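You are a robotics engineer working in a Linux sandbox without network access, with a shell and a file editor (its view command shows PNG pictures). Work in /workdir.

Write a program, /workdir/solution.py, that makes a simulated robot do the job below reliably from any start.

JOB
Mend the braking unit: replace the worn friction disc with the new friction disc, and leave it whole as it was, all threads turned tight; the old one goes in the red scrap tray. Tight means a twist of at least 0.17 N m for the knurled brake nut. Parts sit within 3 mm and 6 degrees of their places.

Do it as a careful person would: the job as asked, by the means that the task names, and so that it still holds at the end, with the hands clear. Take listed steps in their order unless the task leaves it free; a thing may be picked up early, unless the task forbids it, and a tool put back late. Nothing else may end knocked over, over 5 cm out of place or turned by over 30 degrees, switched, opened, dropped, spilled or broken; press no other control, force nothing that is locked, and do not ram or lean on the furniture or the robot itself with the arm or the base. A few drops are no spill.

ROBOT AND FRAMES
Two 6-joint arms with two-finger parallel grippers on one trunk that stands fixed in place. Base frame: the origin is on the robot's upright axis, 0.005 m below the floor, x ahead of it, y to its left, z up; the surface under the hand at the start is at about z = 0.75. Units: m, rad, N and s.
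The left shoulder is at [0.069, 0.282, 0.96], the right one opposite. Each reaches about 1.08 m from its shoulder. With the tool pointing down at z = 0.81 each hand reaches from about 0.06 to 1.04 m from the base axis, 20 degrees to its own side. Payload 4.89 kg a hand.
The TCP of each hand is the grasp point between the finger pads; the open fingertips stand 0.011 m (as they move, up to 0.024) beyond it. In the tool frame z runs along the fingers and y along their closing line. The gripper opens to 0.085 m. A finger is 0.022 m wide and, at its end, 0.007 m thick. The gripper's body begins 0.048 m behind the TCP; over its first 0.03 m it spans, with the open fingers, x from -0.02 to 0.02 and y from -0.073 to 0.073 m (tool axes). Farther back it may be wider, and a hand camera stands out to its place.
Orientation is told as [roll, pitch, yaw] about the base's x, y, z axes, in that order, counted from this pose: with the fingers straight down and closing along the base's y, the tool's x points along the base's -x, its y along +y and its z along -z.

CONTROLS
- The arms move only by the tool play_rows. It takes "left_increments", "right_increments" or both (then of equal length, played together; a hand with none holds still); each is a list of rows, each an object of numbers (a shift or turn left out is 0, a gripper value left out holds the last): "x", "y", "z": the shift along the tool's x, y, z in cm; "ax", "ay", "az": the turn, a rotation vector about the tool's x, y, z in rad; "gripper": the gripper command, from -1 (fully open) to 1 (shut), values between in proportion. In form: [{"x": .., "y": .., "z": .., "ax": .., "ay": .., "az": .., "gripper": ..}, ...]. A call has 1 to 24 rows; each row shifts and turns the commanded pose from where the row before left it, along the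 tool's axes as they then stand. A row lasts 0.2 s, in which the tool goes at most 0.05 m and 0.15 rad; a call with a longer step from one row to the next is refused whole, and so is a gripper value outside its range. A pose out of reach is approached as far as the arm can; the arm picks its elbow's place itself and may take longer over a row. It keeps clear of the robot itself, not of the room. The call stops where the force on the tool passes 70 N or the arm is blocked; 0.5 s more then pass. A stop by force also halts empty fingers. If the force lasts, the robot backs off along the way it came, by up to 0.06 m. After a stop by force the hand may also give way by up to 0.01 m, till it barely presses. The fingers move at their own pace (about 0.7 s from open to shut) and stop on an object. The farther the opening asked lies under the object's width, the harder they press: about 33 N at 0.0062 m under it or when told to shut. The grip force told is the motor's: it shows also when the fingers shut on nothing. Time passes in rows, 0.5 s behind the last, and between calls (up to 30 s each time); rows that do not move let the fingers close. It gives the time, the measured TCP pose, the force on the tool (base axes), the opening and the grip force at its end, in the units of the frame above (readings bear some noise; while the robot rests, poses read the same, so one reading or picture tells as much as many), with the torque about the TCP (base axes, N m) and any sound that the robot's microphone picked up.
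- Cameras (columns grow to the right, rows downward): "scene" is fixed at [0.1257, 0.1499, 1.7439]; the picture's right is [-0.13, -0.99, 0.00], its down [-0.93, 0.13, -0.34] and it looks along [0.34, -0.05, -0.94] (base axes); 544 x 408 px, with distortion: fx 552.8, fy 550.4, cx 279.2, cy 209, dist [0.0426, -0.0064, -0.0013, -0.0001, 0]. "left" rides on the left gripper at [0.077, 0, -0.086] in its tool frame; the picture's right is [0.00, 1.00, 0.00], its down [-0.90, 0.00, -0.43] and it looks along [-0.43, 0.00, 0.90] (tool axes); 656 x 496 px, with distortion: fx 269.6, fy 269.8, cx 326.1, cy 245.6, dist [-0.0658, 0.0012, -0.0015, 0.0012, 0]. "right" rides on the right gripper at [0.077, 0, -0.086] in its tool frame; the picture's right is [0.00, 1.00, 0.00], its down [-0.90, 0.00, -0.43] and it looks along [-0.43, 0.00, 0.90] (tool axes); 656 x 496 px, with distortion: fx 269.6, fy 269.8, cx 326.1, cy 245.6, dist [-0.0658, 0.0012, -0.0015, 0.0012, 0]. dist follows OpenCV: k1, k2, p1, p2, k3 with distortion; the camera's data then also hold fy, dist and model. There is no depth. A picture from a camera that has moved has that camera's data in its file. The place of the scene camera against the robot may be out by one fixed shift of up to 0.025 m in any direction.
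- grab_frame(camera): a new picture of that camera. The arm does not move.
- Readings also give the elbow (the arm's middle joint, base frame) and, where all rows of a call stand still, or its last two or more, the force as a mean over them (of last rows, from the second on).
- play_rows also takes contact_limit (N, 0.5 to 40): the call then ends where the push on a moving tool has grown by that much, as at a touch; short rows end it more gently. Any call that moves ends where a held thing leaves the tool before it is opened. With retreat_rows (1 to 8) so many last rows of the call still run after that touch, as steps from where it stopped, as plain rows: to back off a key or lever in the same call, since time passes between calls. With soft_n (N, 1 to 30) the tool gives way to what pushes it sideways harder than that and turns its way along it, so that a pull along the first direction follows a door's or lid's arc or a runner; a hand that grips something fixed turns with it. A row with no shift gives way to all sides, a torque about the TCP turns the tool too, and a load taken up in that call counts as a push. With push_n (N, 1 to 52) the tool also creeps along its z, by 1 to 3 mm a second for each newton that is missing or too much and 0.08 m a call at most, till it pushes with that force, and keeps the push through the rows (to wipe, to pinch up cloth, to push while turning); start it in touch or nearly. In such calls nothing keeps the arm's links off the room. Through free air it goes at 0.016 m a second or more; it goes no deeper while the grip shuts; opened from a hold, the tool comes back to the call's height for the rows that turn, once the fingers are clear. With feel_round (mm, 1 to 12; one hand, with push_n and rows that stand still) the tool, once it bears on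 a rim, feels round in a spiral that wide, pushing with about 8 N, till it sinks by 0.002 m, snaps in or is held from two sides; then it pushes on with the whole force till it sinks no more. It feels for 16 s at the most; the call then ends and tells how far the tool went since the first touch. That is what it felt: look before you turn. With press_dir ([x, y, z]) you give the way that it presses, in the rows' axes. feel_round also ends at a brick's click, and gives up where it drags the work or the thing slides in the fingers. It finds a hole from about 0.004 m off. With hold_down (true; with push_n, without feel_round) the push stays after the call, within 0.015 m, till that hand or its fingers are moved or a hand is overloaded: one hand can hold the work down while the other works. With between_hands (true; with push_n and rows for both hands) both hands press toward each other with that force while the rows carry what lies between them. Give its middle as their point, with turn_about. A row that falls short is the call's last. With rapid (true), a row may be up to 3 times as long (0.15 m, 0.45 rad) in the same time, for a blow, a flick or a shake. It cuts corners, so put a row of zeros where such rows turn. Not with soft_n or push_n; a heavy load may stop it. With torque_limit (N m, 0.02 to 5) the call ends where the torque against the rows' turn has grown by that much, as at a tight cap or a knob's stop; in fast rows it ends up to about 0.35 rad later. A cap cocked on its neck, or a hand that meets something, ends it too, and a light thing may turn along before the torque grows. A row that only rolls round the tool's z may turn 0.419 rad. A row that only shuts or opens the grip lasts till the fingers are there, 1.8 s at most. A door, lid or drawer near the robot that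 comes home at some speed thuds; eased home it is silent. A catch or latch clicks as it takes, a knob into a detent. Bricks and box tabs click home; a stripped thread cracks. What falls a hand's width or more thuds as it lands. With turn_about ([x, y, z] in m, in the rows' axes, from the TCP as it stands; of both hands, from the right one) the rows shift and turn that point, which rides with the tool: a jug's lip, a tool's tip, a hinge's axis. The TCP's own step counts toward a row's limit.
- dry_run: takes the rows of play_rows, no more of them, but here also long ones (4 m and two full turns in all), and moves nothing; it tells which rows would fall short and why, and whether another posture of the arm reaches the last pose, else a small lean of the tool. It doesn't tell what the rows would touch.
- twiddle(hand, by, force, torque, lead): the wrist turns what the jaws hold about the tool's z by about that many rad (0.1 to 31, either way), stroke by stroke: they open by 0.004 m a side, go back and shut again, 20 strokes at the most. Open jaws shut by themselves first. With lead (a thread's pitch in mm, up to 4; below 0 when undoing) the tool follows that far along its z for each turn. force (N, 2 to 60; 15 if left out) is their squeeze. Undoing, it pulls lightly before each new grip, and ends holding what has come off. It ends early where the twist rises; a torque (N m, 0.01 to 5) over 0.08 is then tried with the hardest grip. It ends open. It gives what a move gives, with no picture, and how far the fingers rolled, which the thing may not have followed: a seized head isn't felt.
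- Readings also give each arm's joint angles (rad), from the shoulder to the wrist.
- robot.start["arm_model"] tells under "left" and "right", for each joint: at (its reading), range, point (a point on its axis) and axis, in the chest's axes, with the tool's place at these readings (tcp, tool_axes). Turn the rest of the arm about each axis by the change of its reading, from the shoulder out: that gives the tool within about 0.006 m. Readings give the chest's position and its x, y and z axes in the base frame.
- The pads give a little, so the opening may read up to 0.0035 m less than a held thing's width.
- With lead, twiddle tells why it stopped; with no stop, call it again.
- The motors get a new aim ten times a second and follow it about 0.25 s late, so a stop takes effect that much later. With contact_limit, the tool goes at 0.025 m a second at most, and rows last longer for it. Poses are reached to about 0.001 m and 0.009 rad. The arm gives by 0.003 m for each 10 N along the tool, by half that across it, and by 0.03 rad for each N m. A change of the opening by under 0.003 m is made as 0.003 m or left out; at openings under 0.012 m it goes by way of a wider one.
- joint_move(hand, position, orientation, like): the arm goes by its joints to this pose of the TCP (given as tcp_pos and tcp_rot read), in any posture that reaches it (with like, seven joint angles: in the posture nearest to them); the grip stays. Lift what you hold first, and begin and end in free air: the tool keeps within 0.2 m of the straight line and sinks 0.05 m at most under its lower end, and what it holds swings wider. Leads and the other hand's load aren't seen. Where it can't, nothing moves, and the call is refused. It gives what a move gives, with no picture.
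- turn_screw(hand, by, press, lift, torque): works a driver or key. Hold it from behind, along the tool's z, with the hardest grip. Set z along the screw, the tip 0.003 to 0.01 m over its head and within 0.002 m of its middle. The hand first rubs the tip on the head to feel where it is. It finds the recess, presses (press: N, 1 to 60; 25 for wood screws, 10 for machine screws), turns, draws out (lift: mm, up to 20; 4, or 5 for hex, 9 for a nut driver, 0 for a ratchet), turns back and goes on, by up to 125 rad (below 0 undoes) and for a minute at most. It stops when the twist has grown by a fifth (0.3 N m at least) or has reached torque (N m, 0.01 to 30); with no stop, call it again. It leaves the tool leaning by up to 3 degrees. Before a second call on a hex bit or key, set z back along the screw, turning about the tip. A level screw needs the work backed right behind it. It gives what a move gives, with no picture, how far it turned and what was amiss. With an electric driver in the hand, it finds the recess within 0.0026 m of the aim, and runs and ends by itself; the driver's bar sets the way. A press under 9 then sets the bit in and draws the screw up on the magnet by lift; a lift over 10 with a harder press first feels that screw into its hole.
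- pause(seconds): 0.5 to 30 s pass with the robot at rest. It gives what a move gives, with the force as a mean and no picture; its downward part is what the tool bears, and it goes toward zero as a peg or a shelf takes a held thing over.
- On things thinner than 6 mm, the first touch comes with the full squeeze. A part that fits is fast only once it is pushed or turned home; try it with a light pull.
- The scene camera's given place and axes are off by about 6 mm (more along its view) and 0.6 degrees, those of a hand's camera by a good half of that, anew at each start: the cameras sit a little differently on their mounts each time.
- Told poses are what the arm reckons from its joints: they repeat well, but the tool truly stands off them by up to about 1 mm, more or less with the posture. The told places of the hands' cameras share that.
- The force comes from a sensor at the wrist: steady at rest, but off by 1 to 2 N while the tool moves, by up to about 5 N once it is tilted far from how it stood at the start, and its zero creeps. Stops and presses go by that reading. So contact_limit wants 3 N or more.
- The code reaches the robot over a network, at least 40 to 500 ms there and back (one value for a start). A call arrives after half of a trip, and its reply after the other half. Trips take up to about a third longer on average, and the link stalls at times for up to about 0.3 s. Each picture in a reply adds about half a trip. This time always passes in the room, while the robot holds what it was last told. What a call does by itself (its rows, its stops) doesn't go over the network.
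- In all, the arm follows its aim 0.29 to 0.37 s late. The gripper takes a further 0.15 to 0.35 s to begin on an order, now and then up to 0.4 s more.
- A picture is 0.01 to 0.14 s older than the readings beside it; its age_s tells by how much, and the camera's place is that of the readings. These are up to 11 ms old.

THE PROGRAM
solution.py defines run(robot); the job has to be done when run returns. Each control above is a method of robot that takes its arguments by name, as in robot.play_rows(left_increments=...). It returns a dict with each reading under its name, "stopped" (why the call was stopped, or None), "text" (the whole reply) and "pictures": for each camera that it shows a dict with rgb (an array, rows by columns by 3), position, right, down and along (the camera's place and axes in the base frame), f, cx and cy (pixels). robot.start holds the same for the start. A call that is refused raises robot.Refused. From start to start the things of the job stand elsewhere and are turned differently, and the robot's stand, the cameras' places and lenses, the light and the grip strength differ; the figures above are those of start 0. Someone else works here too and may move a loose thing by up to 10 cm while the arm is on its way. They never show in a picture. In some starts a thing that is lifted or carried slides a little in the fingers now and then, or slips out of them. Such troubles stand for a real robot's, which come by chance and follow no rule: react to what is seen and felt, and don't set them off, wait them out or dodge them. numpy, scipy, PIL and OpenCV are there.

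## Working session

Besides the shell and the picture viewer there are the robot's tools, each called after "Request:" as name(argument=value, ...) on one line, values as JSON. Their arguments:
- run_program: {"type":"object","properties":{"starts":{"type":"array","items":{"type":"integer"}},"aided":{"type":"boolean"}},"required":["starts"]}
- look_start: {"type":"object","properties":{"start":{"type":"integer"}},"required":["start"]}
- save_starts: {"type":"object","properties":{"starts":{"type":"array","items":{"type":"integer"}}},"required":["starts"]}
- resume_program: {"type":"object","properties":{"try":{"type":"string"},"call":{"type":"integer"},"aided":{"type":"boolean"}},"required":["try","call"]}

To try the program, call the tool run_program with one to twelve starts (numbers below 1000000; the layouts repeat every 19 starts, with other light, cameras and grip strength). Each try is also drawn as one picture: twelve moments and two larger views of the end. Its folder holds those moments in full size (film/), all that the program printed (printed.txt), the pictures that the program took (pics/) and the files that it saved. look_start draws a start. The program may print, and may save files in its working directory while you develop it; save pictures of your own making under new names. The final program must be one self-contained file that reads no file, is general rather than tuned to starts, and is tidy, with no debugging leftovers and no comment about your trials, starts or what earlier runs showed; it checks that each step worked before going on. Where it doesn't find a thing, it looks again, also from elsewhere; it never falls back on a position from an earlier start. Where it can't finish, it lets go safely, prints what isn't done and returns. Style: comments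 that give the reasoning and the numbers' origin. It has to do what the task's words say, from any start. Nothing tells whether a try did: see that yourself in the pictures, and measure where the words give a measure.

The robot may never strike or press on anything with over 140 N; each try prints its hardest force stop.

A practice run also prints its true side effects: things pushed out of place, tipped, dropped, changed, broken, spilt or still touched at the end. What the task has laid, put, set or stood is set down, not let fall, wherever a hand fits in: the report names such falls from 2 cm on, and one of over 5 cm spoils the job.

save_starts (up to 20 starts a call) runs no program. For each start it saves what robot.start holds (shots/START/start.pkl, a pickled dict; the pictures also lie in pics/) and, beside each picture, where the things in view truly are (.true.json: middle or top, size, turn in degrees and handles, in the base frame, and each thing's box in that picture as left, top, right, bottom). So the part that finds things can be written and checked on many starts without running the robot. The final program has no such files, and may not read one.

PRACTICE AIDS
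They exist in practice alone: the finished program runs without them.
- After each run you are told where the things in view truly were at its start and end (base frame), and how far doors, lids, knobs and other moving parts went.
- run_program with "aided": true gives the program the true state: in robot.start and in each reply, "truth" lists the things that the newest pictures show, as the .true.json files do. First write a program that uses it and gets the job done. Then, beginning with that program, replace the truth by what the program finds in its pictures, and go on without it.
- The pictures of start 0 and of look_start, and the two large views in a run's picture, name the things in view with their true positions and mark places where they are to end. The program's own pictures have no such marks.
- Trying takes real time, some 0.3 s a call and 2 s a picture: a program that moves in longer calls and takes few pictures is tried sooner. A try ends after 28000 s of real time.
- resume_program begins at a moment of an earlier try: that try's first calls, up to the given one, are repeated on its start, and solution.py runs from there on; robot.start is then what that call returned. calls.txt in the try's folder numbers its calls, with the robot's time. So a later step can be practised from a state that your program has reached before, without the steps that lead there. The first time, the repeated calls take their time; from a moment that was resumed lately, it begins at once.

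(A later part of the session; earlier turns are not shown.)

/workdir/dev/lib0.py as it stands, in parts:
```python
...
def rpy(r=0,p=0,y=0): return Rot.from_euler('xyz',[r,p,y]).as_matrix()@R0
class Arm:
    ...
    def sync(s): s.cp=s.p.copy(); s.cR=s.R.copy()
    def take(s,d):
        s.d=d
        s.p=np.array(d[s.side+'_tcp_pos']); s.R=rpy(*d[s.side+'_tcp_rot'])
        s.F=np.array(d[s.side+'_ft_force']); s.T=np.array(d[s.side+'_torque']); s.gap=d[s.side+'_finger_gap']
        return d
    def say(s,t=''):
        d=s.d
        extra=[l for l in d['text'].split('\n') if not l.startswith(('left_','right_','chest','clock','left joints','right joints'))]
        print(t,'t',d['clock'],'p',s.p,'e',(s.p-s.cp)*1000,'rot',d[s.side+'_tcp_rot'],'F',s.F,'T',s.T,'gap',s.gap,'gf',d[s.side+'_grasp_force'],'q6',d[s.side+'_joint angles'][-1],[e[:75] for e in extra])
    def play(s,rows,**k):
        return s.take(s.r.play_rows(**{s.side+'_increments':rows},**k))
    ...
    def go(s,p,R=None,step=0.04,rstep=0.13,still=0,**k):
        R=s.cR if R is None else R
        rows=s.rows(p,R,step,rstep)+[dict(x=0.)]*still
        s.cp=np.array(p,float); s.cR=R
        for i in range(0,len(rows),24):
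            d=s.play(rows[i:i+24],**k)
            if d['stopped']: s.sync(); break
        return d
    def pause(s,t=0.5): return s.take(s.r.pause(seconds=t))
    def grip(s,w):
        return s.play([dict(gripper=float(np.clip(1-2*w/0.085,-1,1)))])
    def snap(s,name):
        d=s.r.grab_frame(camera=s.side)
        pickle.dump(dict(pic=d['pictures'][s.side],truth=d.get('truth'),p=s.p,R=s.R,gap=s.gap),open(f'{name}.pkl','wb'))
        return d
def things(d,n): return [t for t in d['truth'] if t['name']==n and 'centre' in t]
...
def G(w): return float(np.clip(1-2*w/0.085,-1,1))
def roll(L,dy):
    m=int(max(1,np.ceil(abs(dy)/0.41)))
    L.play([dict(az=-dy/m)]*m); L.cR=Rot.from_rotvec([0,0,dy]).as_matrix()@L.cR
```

```bash
cd /workdir; cat runs/008_start0/printed.txt | sed 's/ e \[[^]]*\]//' | cut -c1-190 | head -24
```

```text
start t 303.0 p [0.4568 0.1044 0.9215] rot [-0.002, 0.0, -0.403] F [ 0.5  0.3 -0.6] T [-0.05  0.06  0.  ] gap 0.02 gf 32.7 q6 0.0 []
ins t 307.5 p [0.458  0.1035 0.8737] rot [0.005, 0.005, -0.407] F [-2.1 -1.9 -2.6] T [-0.05 -0.01 -0.08] gap 0.0196 gf 32.5 q6 0.002 ['stopped in row 7 (left hand): the force on the tool cha
    ins0.00250 7 [([0.457, 0.104, 0.85], -160.0, 0)]
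ins t 312.2 p [0.4569 0.1044 0.8747] rot [-0.004, 0.0, -0.403] F [-0.4 -2.6  0.5] T [-0.09 -0.12  0.03] gap 0.0196 gf 33.1 q6 0.0 ['stopped in row 8 (left hand): the force on the tool change
    ins00.0015 14 [([0.457, 0.104, 0.85], -154.0, 0)]
ins t 316.8 p [0.4564 0.1041 0.8748] rot [0.003, 0.002, -0.403] F [-0.3  0.1  0.6] T [-0.01 -0.03  0.03] gap 0.0196 gf 32.2 q6 0.005 ['stopped in row 7 (left hand): the force on the tool cha
    ins00 20 [([0.457, 0.104, 0.85], -155.0, 0)]
press t 317.9 p [0.4564 0.1041 0.8748] rot [0.003, 0.001, -0.402] F [-0.5  0.4  3.4] T [-0.01  0.02  0.03] gap 0.0196 gf 32.7 q6 0.005 []
stroke0 t 320.3 p [0.4559 0.1045 0.8742] rot [-0.004, -0.004, 2.815] F [-3.3  4.1  4. ] T [ 0.06 -0.03  0.02] gap 0.0196 gf 32.9 q6 -3.061 ['left hand out of reach, approached as far as the 
    s0 27 [([0.457, 0.104, 0.85], 29.0, 0)]
stroke1 t 332.6 p [0.4567 0.1045 0.8723] rot [-0.002, 0.005, 3.075] F [0.  3.2 3. ] T [-0.01  0.12  0.01] gap 0.0196 gf 32.8 q6 -2.801 []
    s1 44 [([0.457, 0.104, 0.849], 69.0, 0)]
stroke2 t 343.9 p [0.4569 0.1044 0.8707] rot [-0.003, 0.004, 3.075] F [0.1 4.  0.2] T [-0.11 -0.03  0.01] gap 0.0196 gf 32.7 q6 -2.801 []
stroke3 t 355.3 p [0.4568 0.1041 0.8694] rot [-0.003, 0.005, 3.066] F [-0.7  3.1  3.2] T [0.01 0.11 0.01] gap 0.02 gf 32.7 q6 -2.81 []
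stroke4 t 366.1 p [0.4571 0.1042 0.8677] rot [-0.005, 0.004, 3.072] F [3.1 3.5 0.2] T [-0.08  0.06  0.  ] gap 0.0196 gf 32.9 q6 -2.803 []
stroke5 t 377.2 p [0.4569 0.1043 0.8667] rot [-0.003, 0.005, 3.073] F [-0.5  4.   1.9] T [-0.08  0.08  0.02] gap 0.0196 gf 33.0 q6 -2.803 []
    s5 103 [([0.457, 0.104, 0.845], -136.0, 0)]
stroke6 t 388.9 p [0.4557 0.1039 0.8666] rot [0.003, -0.003, 0.81] F [-0.5 -0.4 -1. ] T [ 0.14 -0.04 -0.04] gap 0.02 gf 32.2 q6 1.22 ['stopped in row 13 (left hand): the torque grew by the a
    n3 121 [([0.457, 0.104, 0.845], 132.0, 0)]
tight 0.07 1.199 [ 0.   0.1 -0.9] 0.02
tight 0.09 1.175 [-0.5 -0.2 -0.5] 0.02
tight 0.09 1.15 [ 0.9 -1.  -0.9] 0.02
tight 0.15 1.126 [ 0.3 -0.5 -0.6] 0.02
tight 0.18 1.105 [ 1.1 -0.5  0. ] 0.02
```

```bash
cd /workdir; cat > dev/e7.py <<'E'
def run(robot):
    T0=time.time()
    L=Arm(robot,'left'); tz=0.75
    n=np.array([0.4565,0.1040])
    def tn(name,w='knurled brake nut'):
        d=L.snap(name); print('   ',name,round(time.time()-T0),[(t['centre'],t['yaw'],t['tilt']) for t in things(d,w) if t['centre'][2]>0.8]); return d
    def ex(d): return [l for l in d['text'].split('\n') if not l.startswith(('left_','right_','chest','clock','left joints','right joints'))]
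    roll(L,2.8-L.d['left_joint angles'][-1]); L.pause(); L.sync()
    R=rpy(0,0,L.d['left_tcp_rot'][2])
    L.go([*n,tz+0.134],R,still=2); L.sync(); L.go([*n,tz+0.134],R)
    L.go([*n,tz+0.12],step=0.002,contact_limit=4); L.say('ins')
    L.play([dict(z=0.1)])
    zs=[0.01,0.01,0,0.01,0.01,0,0.01,0.01,0,0.01,0.01,0,0.01,0]
    for s in range(9):
        d=L.play([dict(az=0.4,z=z) for z in zs],rapid=True,torque_limit=0.1) if s<6 else L.play([dict(az=0.14)]*24,torque_limit=0.08)
        L.say(f'stroke{s}')
        if s in (0,5): tn(f's{s}')
        if d['stopped']: break
        L.play([dict(gripper=G(0.03))]+[dict(az=-0.4)]*int(round((2.8-L.d['left_joint angles'][-1])/0.4))+[dict(z=-0.2 if s==0 else 0),dict(gripper=1.)])
    tn(f'n3')
    for i in range(16):
        d=L.play([dict(az=0.025)]+[dict(x=0.)]*2); print('tight',L.T[2],L.d['left_joint angles'][-1],L.F,L.gap,ex(d))
        if L.T[2]>0.2: break
    L.pause(1); L.say('hold'); tn('n4'); L.grip(0.03); tn('n5')
    L.take(robot.twiddle(hand='left',by=1.5,force=30,torque=0.25,lead=1.0)); L.say('tw'); print(ex(L.d)); tn('n6')
    L.grip(0)
    for i in range(20):
        d=L.play([dict(az=0.04)]+[dict(x=0.)]*2); print('over',L.T[2],L.d['left_joint angles'][-1],L.gap,ex(d))
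        if i%5==4: tn('n7')
    L.grip(0.03)
E
cat dev/lib0.py dev/e7.py > solution.py
```

```text
(no output)
```

Request:
resume_program(try="005_start0", call=136, aided=true)

```text
start 0: the program ran to its end; ended at 444 s after 69 calls; force stops 0; side effects: none; picture: runs/009_start0/film.png
truly, at the start (base frame, m): braking unit middle [0.454, 0.14, 0.795], turned -55.0 degrees; new friction disc middle [0.424, 0.449, 0.767], turned 122.0 degrees; red brake cover middle [0.454, 0.14, 0.839], turned -55.0 degrees; red scrap tray top [0.586, -0.145, 0.754], turned -82.0 degrees; brake leaflet middle [0.73, 0.137, 0.883], turned -82.0 degrees; spares board middle [0.483, 0.454, 0.754], turned -78.0 degrees; red scrap tray middle [0.586, -0.145, 0.763], turned -82.0 degrees
truly, at the end (base frame, m): braking unit middle [0.453, 0.14, 0.795], turned -55.0 degrees; new friction disc middle [0.424, 0.449, 0.767], turned 122.0 degrees; pressure plate middle [0.453, 0.14, 0.834], turned -55.0 degrees; knurled brake nut middle [0.382, -0.001, 0.763], turned -131.0 degrees; knurled brake nut middle [0.431, -0.002, 0.763], turned -121.0 degrees; knurled brake nut middle [0.457, 0.104, 0.844], turned -18.0 degrees; red brake cover middle [0.375, 0.32, 0.796], turned -56.0 degrees; worn friction disc middle [0.454, 0.141, 0.826], turned -55.0 degrees; red scrap tray top [0.586, -0.145, 0.754], turned -82.0 degrees; brake leaflet middle [0.73, 0.137, 0.883], turned -82.0 degrees; red scrap tray middle [0.586, -0.145, 0.763], turned -82.0 degrees; spares board middle [0.483, 0.454, 0.754], turned -78.0 degrees
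06 []
stroke5 t 362.4 p [0.4568 0.1041 0.8691] e [ 0.2  0.2 -4.5] rot [-0.002, -0.002, 3.07] F [ 0.8  2.8 -0.3] T [0.03 0.1  0.  ] gap 0.02 gf 32.8 q6 -2.808 []
    s5 82 [([0.457, 0.104, 0.845], -126.0, 0)]
stroke6 t 374.3 p [0.4566 0.1041 0.8686] e [ 0.   0.2 -5. ] rot [0.002, -0.002, -0.967] F [ 0.7 -0.7  0.3] T [0.13 0.11 0.01] gap 0.0196 gf 32.5 q6 -0.562 []
stroke7 t 380.7 p [0.4565 0.1035 0.869 ] e [-0.1 -0.4 -4.6] rot [0.002, -0.002, 1.443] F [-0.2  1.1  1.2] T [-0.06  0.13 -0.06] gap 0.0196 gf 32.9 q6 1.85 ['stopped in row 8 (left hand): the torque grew by the amount asked; the comm']
    n3 109 [([0.457, 0.104, 0.844], 5.0, 0)]
tight 0.04 1.836 [-1.2 -0.1  1.4] 0.0196 []
tight 0.06 1.812 [ 1.3 -0.8  0.1] 0.0196 []
tight 0.04 1.785 [ 1.3  0.1 -0.1] 0.0196 []
tight 0.06 1.765 [-0.1  0.5  1.6] 0.0196 []
tight 0.07 1.74 [0.8 0.2 0. ] 0.0196 []
tight 0.09 1.716 [ 0.4 -0.1  0.5] 0.0196 []
tight 0.08 1.691 [-1.   0.6  1.3] 0.0193 []
tight 0.12 1.669 [0.5 0.7 1. ] 0.0193 []
tight 0.15 1.642 [ 0.8 -1.  -0.5] 0.0193 []
tight 0.12 1.618 [-0.4  1.9  2. ] 0.0193 []
tight 0.17 1.593 [-0.5  1.2  2.3] 0.0193 []
tight 0.21 1.571 [0.1 0.6 1.7] 0.0193 []
hold t 398.9 p [0.4564 0.1037 0.869 ] e [-0.2 -0.2 -4.6] rot [0.002, -0.002, 1.159] F [0.9 0.2 1.1] T [-0.11 -0.12  0.08] gap 0.0193 gf 33.0 q6 1.566 []
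    n4 149 [([0.457, 0.104, 0.844], -8.0, 0)]
    n5 151 [([0.457, 0.104, 0.844], -8.0, 0)]
tw t 413.2 p [0.4563 0.1037 0.8689] e [-0.3 -0.2 -4.7] rot [0.002, -0.002, 1.028] F [1.1 0.2 0. ] T [-0.02  0.15 -0.02] gap 0.0295 gf 0.0 q6 1.436 ['fingers rolled: 0.017', 'strokes: 2', 'stopped: the twist at the wrist rose to the torque asked for']
['fingers rolled: 0.017', 'strokes: 2', 'stopped: the twist at the wrist rose to the torque asked for']
    n6 170 [([0.457, 0.104, 0.844], -15.0, 0)]
over 0.24 1.403 0.0196 []
over 0.28 1.365 0.0196 []
over 0.23 1.323 0.0196 []
over 0.2 1.281 0.02 []
over 0.22 1.241 0.02 []
    n7 185 [([0.457, 0.104, 0.844], -16.0, 0)]
over 0.14 1.201 0.02 []
over 0.16 1.159 0.02 []
over 0.14 1.119 0.02 []
over 0.13 1.077 0.02 []
over 0.06 1.037 0.0196 []
    n7 199 [([0.457, 0.104, 0.844], -16.0, 0)]
over 0.03 0.997 0.0196 []
over 0.08 0.958 0.0196 []
over 0.11 0.922 0.0193 []
over 0.18 0.881 0.0193 []
over 0.17 0.841 0.0196 []
    n7 213 [([0.457, 0.104, 0.844], -17.0, 0)]
over 0.25 0.803 0.0196 []
over 0.16 0.764 0.0196 []
over 0.22 0.726 0.02 []
over 0.18 0.684 0.02 []
over 0.18 0.646 0.02 []
    n7 227 [([0.457, 0.104, 0.844], -18.0, 0)]
```

```bash
cd /workdir; cat runs/009_start0/printed.txt | sed 's/ e \[[^]]*\]//' | cut -c1-190 | head -8
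```

```text
ins t 311.0 p [0.4566 0.1039 0.8736] rot [0.002, -0.003, 2.393] F [0.7 0.2 0.7] T [-0.02  0.05  0.  ] gap 0.0196 gf 32.6 q6 2.8 ['stopped in row 8 (left hand): the force on the tool changed 
stroke0 t 316.4 p [0.4568 0.1041 0.8723] rot [-0.002, -0.002, 3.074] F [0.  0.2 3.1] T [-0.01 -0.04  0.02] gap 0.0193 gf 32.9 q6 -2.805 []
    s0 19 [([0.457, 0.104, 0.849], 39.0, 0)]
stroke1 t 325.5 p [0.4568 0.104  0.8725] rot [0.0, 0.002, 3.072] F [0.7 3.8 0.8] T [-0.11  0.02  0.03] gap 0.0196 gf 32.4 q6 -2.806 []
stroke2 t 334.4 p [0.4564 0.1042 0.8714] rot [-0.002, 0.003, 3.075] F [0.1 0.4 0.8] T [-0.04  0.04  0.02] gap 0.02 gf 32.8 q6 -2.803 []
stroke3 t 344.6 p [0.4569 0.104  0.8707] rot [-0.005, 0.002, 3.073] F [ 0.4  3.4 -0.2] T [ 0.05 -0.02  0.01] gap 0.0196 gf 32.8 q6 -2.801 []
stroke4 t 353.3 p [0.4564 0.104  0.87  ] rot [0.0, 0.0, 3.07] F [-0.1  2.9  0.1] T [ 0.   -0.02  0.02] gap 0.0196 gf 32.3 q6 -2.806 []
stroke5 t 362.4 p [0.4568 0.1041 0.8691] rot [-0.002, -0.002, 3.07] F [ 0.8  2.8 -0.3] T [0.03 0.1  0.  ] gap 0.02 gf 32.8 q6 -2.808 []
```

Request:
save_starts(starts=[19,20,21,22,23,24,25,26,27,28,29,30,31,32,33,34,35,36,37,46])

```text
shots/19: start.pkl, pics/000_scene.true.json, pics/000_right.true.json, pics/000_left.true.json
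shots/20: start.pkl, pics/000_scene.true.json, pics/000_right.true.json, pics/000_left.true.json
shots/21: start.pkl, pics/000_scene.true.json, pics/000_right.true.json, pics/000_left.true.json
shots/22: start.pkl, pics/000_scene.true.json, pics/000_right.true.json, pics/000_left.true.json
shots/23: start.pkl, pics/000_scene.true.json, pics/000_right.true.json, pics/000_left.true.json
shots/24: start.pkl, pics/000_scene.true.json, pics/000_right.true.json, pics/000_left.true.json
shots/25: start.pkl, pics/000_scene.true.json, pics/000_right.true.json, pics/000_left.true.json
shots/26: start.pkl, pics/000_scene.true.json, pics/000_right.true.json, pics/000_left.true.json
shots/27: start.pkl, pics/000_scene.true.json, pics/000_right.true.json, pics/000_left.true.json
shots/28: start.pkl, pics/000_scene.true.json, pics/000_right.true.json, pics/000_left.true.json
shots/29: start.pkl, pics/000_scene.true.json, pics/000_right.true.json, pics/000_left.true.json
shots/30: start.pkl, pics/000_scene.true.json, pics/000_right.true.json, pics/000_left.true.json
shots/31: start.pkl, pics/000_scene.true.json, pics/000_right.true.json, pics/000_left.true.json
shots/32: start.pkl, pics/000_scene.true.json, pics/000_right.true.json, pics/000_left.true.json
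shots/33: start.pkl, pics/000_scene.true.json, pics/000_right.true.json, pics/000_left.true.json
shots/34: start.pkl, pics/000_scene.true.json, pics/000_right.true.json, pics/000_left.true.json
shots/35: start.pkl, pics/000_scene.true.json, pics/000_right.true.json, pics/000_left.true.json
shots/36: start.pkl, pics/000_scene.true.json, pics/000_right.true.json, pics/000_left.true.json
shots/37: start.pkl, pics/000_scene.true.json, pics/000_right.true.json, pics/000_left.true.json
shots/46: start.pkl, pics/000_scene.true.json, pics/000_right.true.json, pics/000_left.true.json
```

```bash
cd /workdir; cat > tmp/m3.py <<'E'
import cv2,numpy as np,json,pickle
for i in list(range(19,38))+[46]:
    d={}
    for c in ['scene','left','right']:
        for t in json.load(open(f'shots/{i}/pics/000_{c}.true.json'))['things']:
            if 'centre' in t: d[t['name']]=t
    s=pickle.load(open(f'shots/{i}/start.pkl','rb'))
    f=lambda n: (d[n]['centre'][:2],d[n]['yaw'],d[n]['tilt'],round(np.hypot(d[n]['centre'][0]-.06,d[n]['centre'][1]-.42).item(),2)) if n in d else None
    print(i,i%19,f('braking unit'),f('new friction disc'),f('red scrap tray'),d['braking unit']['foot_top_z'][0],s['pictures']['scene']['position'].round(2),s['pictures']['left']['f'],s['pictures']['left']['rgb'].shape)
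E
python3 tmp/m3.py
cat > tmp/cal.py <<'E'
import cv2,numpy as np,pickle
from scipy.optimize import least_squares
from scipy.spatial.transform import Rotation as Rot
np.set_printoptions(precision=4,suppress=True,linewidth=200)
V=[pickle.load(open(f'runs/003_start0/cal{k}.pkl','rb')) for k in range(11)]
def cam(v): p=v['pic']; return np.array([p['right'],p['down'],p['along']]).T,np.array(p['position'])
for v in V[:6]:
    C,o=cam(v); print(v['R'].T@(o-v['p']),Rot.from_matrix(v['R'].T@C).as_rotvec())
def proj(v,X,x):
    C,o=cam(v); o=o+C@x[:3]; C=C@Rot.from_rotvec(x[3:6]).as_matrix(); p=v['pic']
    s=1+(x[6] if len(x)>6 else 0)
    K=np.array([[p['f']*s,0,p['cx']+(x[7] if len(x)>6 else 0)],[0,p['fy']*s,p['cy']+(x[8] if len(x)>6 else 0)],[0,0,1]])
    D=np.array(p['dist']).copy(); D[0]+=(x[9] if len(x)>6 else 0)
    return cv2.projectPoints(((X-o)@C).reshape(-1,1,3),np.zeros(3),np.zeros(3),K,D)[0][:,0]
c=np.array([.454,.140]);y=np.radians(-55);Rz=np.array([[np.cos(y),-np.sin(y)],[np.sin(y),np.cos(y)]])
X=np.array([[.485,.161,.857],[.421,.156,.857],[.457,.103,.857]]+[[*(c+Rz@[a*.065,b*.055]),.76] for a in(-1,1) for b in (-1,1)])
x=np.zeros(6)
for it in range(3):
    obs=[]
    for i,v in enumerate(V):
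        im=v['pic']['rgb'].astype(float); g=im[...,0]
        for j,u in enumerate(proj(v,X,x)):
            if j>=3 and it==0: continue
            r=9 if j<3 else 7
            if it==0:
                w=cv2.GaussianBlur(g,(0,0),2.5)[int(u[1])-10:int(u[1])+11,int(u[0])-10:int(u[0])+11]; k=np.unravel_index(w.argmin(),w.shape); u=np.array([int(u[0])-10+k[1],int(u[1])-10+k[0]])
            dist=np.linalg.norm(X[j]-cam(v)[1]); rr=(0.0065 if j<3 else 0.0075)*270/dist
            for _ in range(4):
                yy,xx=np.mgrid[int(u[1])-15:int(u[1])+16,int(u[0])-15:int(u[0])+16]; w=g[yy,xx]; q=np.hypot(xx-u[0],yy-u[1])
                hi=np.median(w[(q>rr-2)&(q<rr)]); lo=np.median(w[q<2]); m=np.clip((hi-w)/(hi-lo+1e-6)*2-.5,0,1)*(q<rr)
                if m.sum()<1: break
                u=np.array([(m*xx).sum(),(m*yy).sum()])/m.sum()
            if hi-lo>12 and np.std(w[(q>rr-2)&(q<rr)])<(40 if j<3 else 7): obs.append((i,j,u))
    for n in ([6] if it<2 else [6,10]):
        f=lambda z: np.concatenate([proj(V[i],z[n:].reshape(-1,3)[j],z[:n])[0]-u for i,j,u in obs]+[(z[n:]-X.ravel())*1])
        r=least_squares(f,np.r_[x,np.zeros(n-6),X.ravel()],loss='soft_l1',f_scale=0.3,x_scale='jac')
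        print(len(obs),'cam',r.x[:n],'med',np.median(abs(r.fun[:2*len(obs)])))
        if n==6: x=r.x[:6]; X=r.x[6:].reshape(-1,3)
        if it==2:
            Y=r.x[n:].reshape(-1,3); m=Y[:3].mean(0); print(m); print(np.c_[(Y-m)[:,:2]@Rz,Y[:,2]-.75]*1000); print('sd',np.sqrt(np.diag(np.linalg.inv(r.jac.T@r.jac)))[:n+3]*.2)
E
python3 tmp/cal.py
```

```text
19 0 ([0.454, 0.14], -55.0, 0, 0.48) ([0.424, 0.449], 122.0, 16, 0.37) ([0.586, -0.144], -82.0, 0, 0.77) 0.746 [0.22 0.05 1.76] 269.6 (496, 656, 3)
20 1 ([0.401, 0.357], -40.0, 0, 0.35) ([0.441, 0.567], 0.0, 0, 0.41) ([0.565, -0.04], -60.0, 0, 0.68) 0.739 [0.19 0.   1.74] 269.6 (496, 656, 3)
21 2 ([0.666, 0.091], -99.0, 0, 0.69) ([0.863, 0.327], 60.0, 0, 0.81) ([0.602, -0.14], -113.0, 0, 0.78) 0.736 [0.3  0.05 1.69] 269.6 (496, 656, 3)
22 3 ([0.732, 0.141], -111.0, 0, 0.73) ([0.829, 0.314], -147.0, 14, 0.78) ([0.617, -0.187], -124.0, 0, 0.82) 0.738 [ 0.06 -0.1   1.45] 269.6 (496, 656, 3)
23 4 ([0.441, 0.107], -166.0, 0, 0.49) ([0.568, 0.371], 80.0, 13, 0.51) ([0.541, -0.203], -91.0, 0, 0.79) 0.751 [ 0.02 -0.1   2.08] 269.6 (496, 656, 3)
24 5 ([0.47, 0.04], -88.0, 0, 0.56) ([0.582, 0.281], 131.0, 0, 0.54) ([0.537, -0.295], -99.0, 0, 0.86) 0.748 [ 0.17 -0.15  1.73] 269.6 (496, 656, 3)
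25 6 ([0.735, 0.148], -158.0, 0, 0.73) ([0.732, 0.4], -155.0, 0, 0.67) ([0.635, -0.174], -120.0, 0, 0.83) 0.738 [0.35 0.19 1.69] 269.6 (496, 656, 3)
26 7 ([0.47, 0.11], -124.0, 0, 0.51) ([0.53, 0.404], 25.0, 16, 0.47) ([0.532, -0.15], -89.0, 0, 0.74) 0.755 [0.15 0.77 1.37] 269.6 (496, 656, 3)
27 8 ([0.898, 0.172], 165.0, 0, 0.87) ([1.108, 0.232], -2.0, 0, 1.06) ([0.737, -0.184], -140.0, 0, 0.91) 0.737 [0.95 0.67 1.57] 269.6 (496, 656, 3)
28 9 ([0.719, 0.079], -129.0, 0, 0.74) ([0.75, 0.492], 56.0, 0, 0.69) None 0.738 [ 0.42 -0.52  1.94] 269.6 (496, 656, 3)
29 10 ([0.399, 0.305], -102.0, 0, 0.36) ([0.512, 0.495], -22.0, 0, 0.46) ([0.568, -0.11], -91.0, 0, 0.73) 0.742 [-0.02  0.22  2.06] 269.6 (496, 656, 3)
30 11 ([0.673, 0.13], -139.0, 0, 0.68) ([0.788, 0.408], -119.0, 0, 0.73) None 0.742 [0.51 0.32 1.73] 269.6 (496, 656, 3)
31 12 ([0.833, 0.14], -47.0, 0, 0.82) ([0.932, 0.484], 65.0, 0, 0.87) None 0.753 [0.55 0.29 1.8 ] 269.6 (496, 656, 3)
32 13 ([0.671, 0.086], -136.0, 0, 0.7) ([0.97, 0.362], -77.0, 0, 0.91) ([0.631, -0.134], -135.0, 0, 0.8) 0.752 [0.28 0.26 2.1 ] 269.6 (496, 656, 3)
33 14 ([0.633, 0.184], -135.0, 0, 0.62) ([0.628, 0.355], 126.0, 0, 0.57) ([0.719, -0.223], -108.0, 0, 0.92) 0.746 [ 0.31 -0.59  1.41] 269.6 (496, 656, 3)
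34 15 ([0.643, 0.119], -126.0, 0, 0.66) ([0.845, 0.34], 127.0, 15, 0.79) ([0.674, -0.156], -109.0, 0, 0.84) 0.752 [0.36 0.07 1.71] 269.6 (496, 656, 3)
35 16 ([0.493, 0.166], -99.0, 0, 0.5) ([0.751, 0.409], -92.0, 13, 0.69) ([0.59, -0.19], -106.0, 0, 0.81) 0.744 [ 0.1  -0.25  1.65] 269.6 (496, 656, 3)
36 17 ([0.374, 0.056], -75.0, 0, 0.48) ([0.436, 0.394], -175.0, 0, 0.38) ([0.534, -0.205], -93.0, 0, 0.78) 0.737 [ 0.08 -0.16  1.78] 269.6 (496, 656, 3)
37 18 ([0.885, 0.162], -120.0, 0, 0.86) ([1.066, 0.261], 124.0, 0, 1.02) ([0.615, -0.197], -145.0, 0, 0.83) 0.751 [1.17 1.1  2.14] 269.6 (496, 656, 3)
46 8 ([0.898, 0.172], 165.0, 0, 0.87) ([1.108, 0.232], -2.0, 0, 1.06) ([0.737, -0.184], -140.0, 0, 0.91) 0.736 [0.8  0.31 1.77] 269.6 (496, 656, 3)
[ 0.0757  0.0008 -0.0857] [-0.3477 -0.3482  1.5424]
[ 0.0759  0.0004 -0.0857] [-0.3461 -0.3493  1.5419]
[ 0.0757  0.0008 -0.0854] [-0.3482 -0.35    1.5426]
[ 0.0758  0.0004 -0.0853] [-0.348  -0.3489  1.5423]
[ 0.076   0.0009 -0.0853] [-0.3493 -0.3497  1.5441]
[ 0.0757  0.0006 -0.0853] [-0.3469 -0.3484  1.5426]
32 cam [-0.0001  0.0011 -0.0042 -0.002   0.0012  0.0067] med 0.09234272232180274
57 cam [-0.0003  0.001  -0.0047 -0.0028  0.0024  0.0039] med 0.0797297922751028
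57 cam [-0.0003  0.001  -0.0046 -0.0027  0.0025  0.0036] med 0.08345446337727225
[0.4538 0.1406 0.856 ]
[[  0.0607  36.7908 106.0051]
 [-31.9047 -18.3595 106.0857]
 [ 31.844  -18.4312 106.0099]
 [-65.5884 -55.746   15.3021]
 [-65.5449  55.464   14.9635]
 [ 65.2663 -55.878   15.3672]
 [ 65.4035  55.3153  14.7111]]
sd [0.0002 0.0002 0.0005 0.0009 0.0012 0.0024 0.0001 0.0001 0.0002]
57 cam [-0.0004  0.0008 -0.0046  0.0008  0.0006  0.0035 -0.0026 -0.6674 -1.2824 -0.0024] med 0.07823617551659368
[0.4538 0.1406 0.856 ]
[[  0.0514  36.8882 106.0156]
 [-31.9873 -18.4176 106.0828]
 [ 31.9359 -18.4706 106.0011]
 [-65.9044 -56.0058  15.0428]
 [-65.8115  55.742   14.7148]
 [ 65.5509 -56.1893  14.9959]
 [ 65.6935  55.5381  14.5643]]
sd [0.0002 0.0003 0.0008 0.0052 0.003  0.0024 0.0045 0.8449 1.6349 0.0111 0.0002 0.0001 0.0002]
```

```bash
cd /workdir; cat > tmp/rect.py <<'E'
import cv2,numpy as np,pickle,sys
from scipy.spatial.transform import Rotation as Rot
x=np.array([-0.0003,0.001,-0.0046,-0.0027,0.0025,0.0036])
def proj(v,X):
    p=v['pic']; C=np.array([p['right'],p['down'],p['along']]).T; o=np.array(p['position']); o=o+C@x[:3]; C=C@Rot.from_rotvec(x[3:6]).as_matrix()
    K=np.array([[p['f'],0,p['cx']],[0,p['fy'],p['cy']],[0,0,1]])
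    return cv2.projectPoints(((X-o)@C).reshape(-1,1,3),np.zeros(3),np.zeros(3),K,np.array(p['dist']))[0][:,0]
def rect(f,c,z,yaw,half=0.08,n=560):
    v=pickle.load(open(f,'rb')); g=(np.arange(n)-n/2)*2*half/n; a,b=np.meshgrid(g,-g); y=np.radians(yaw)
    X=np.c_[c[0]+a.ravel()*np.cos(y)-b.ravel()*np.sin(y),c[1]+a.ravel()*np.sin(y)+b.ravel()*np.cos(y),np.full(n*n,z)]
    u=proj(v,X).reshape(n,n,2).astype(np.float32); im=cv2.remap(v['pic']['rgb'][...,::-1].copy(),u,None,cv2.INTER_CUBIC)
    for k in range(-8,9):
        q=int(n/2+k*0.01*n/2/half); cv2.line(im,(q,n//2-4),(q,n//2+4),(0,255,0),1); cv2.line(im,(n//2-4,q),(n//2+4,q),(0,255,0),1)
    return im
c=(.4538,.1406)
ims=[rect('runs/002_start0/cover.pkl',c,.865,-55),rect('runs/002_start0/knob.pkl',c,.865,-55),rect('runs/002_start0/in2.pkl',c,.7925,-55),rect('runs/006_start0/bare1.pkl',c,.7925,-55),rect('runs/006_start0/bare1.pkl',c,.811,-55),rect('runs/003_start0/cal4.pkl',c,.761,-55)]
cv2.imwrite('tmp/a.png',np.vstack([np.hstack(ims[:3]),np.hstack(ims[3:])]))
E
python3 tmp/rect.py
```

```text
(no output)
```

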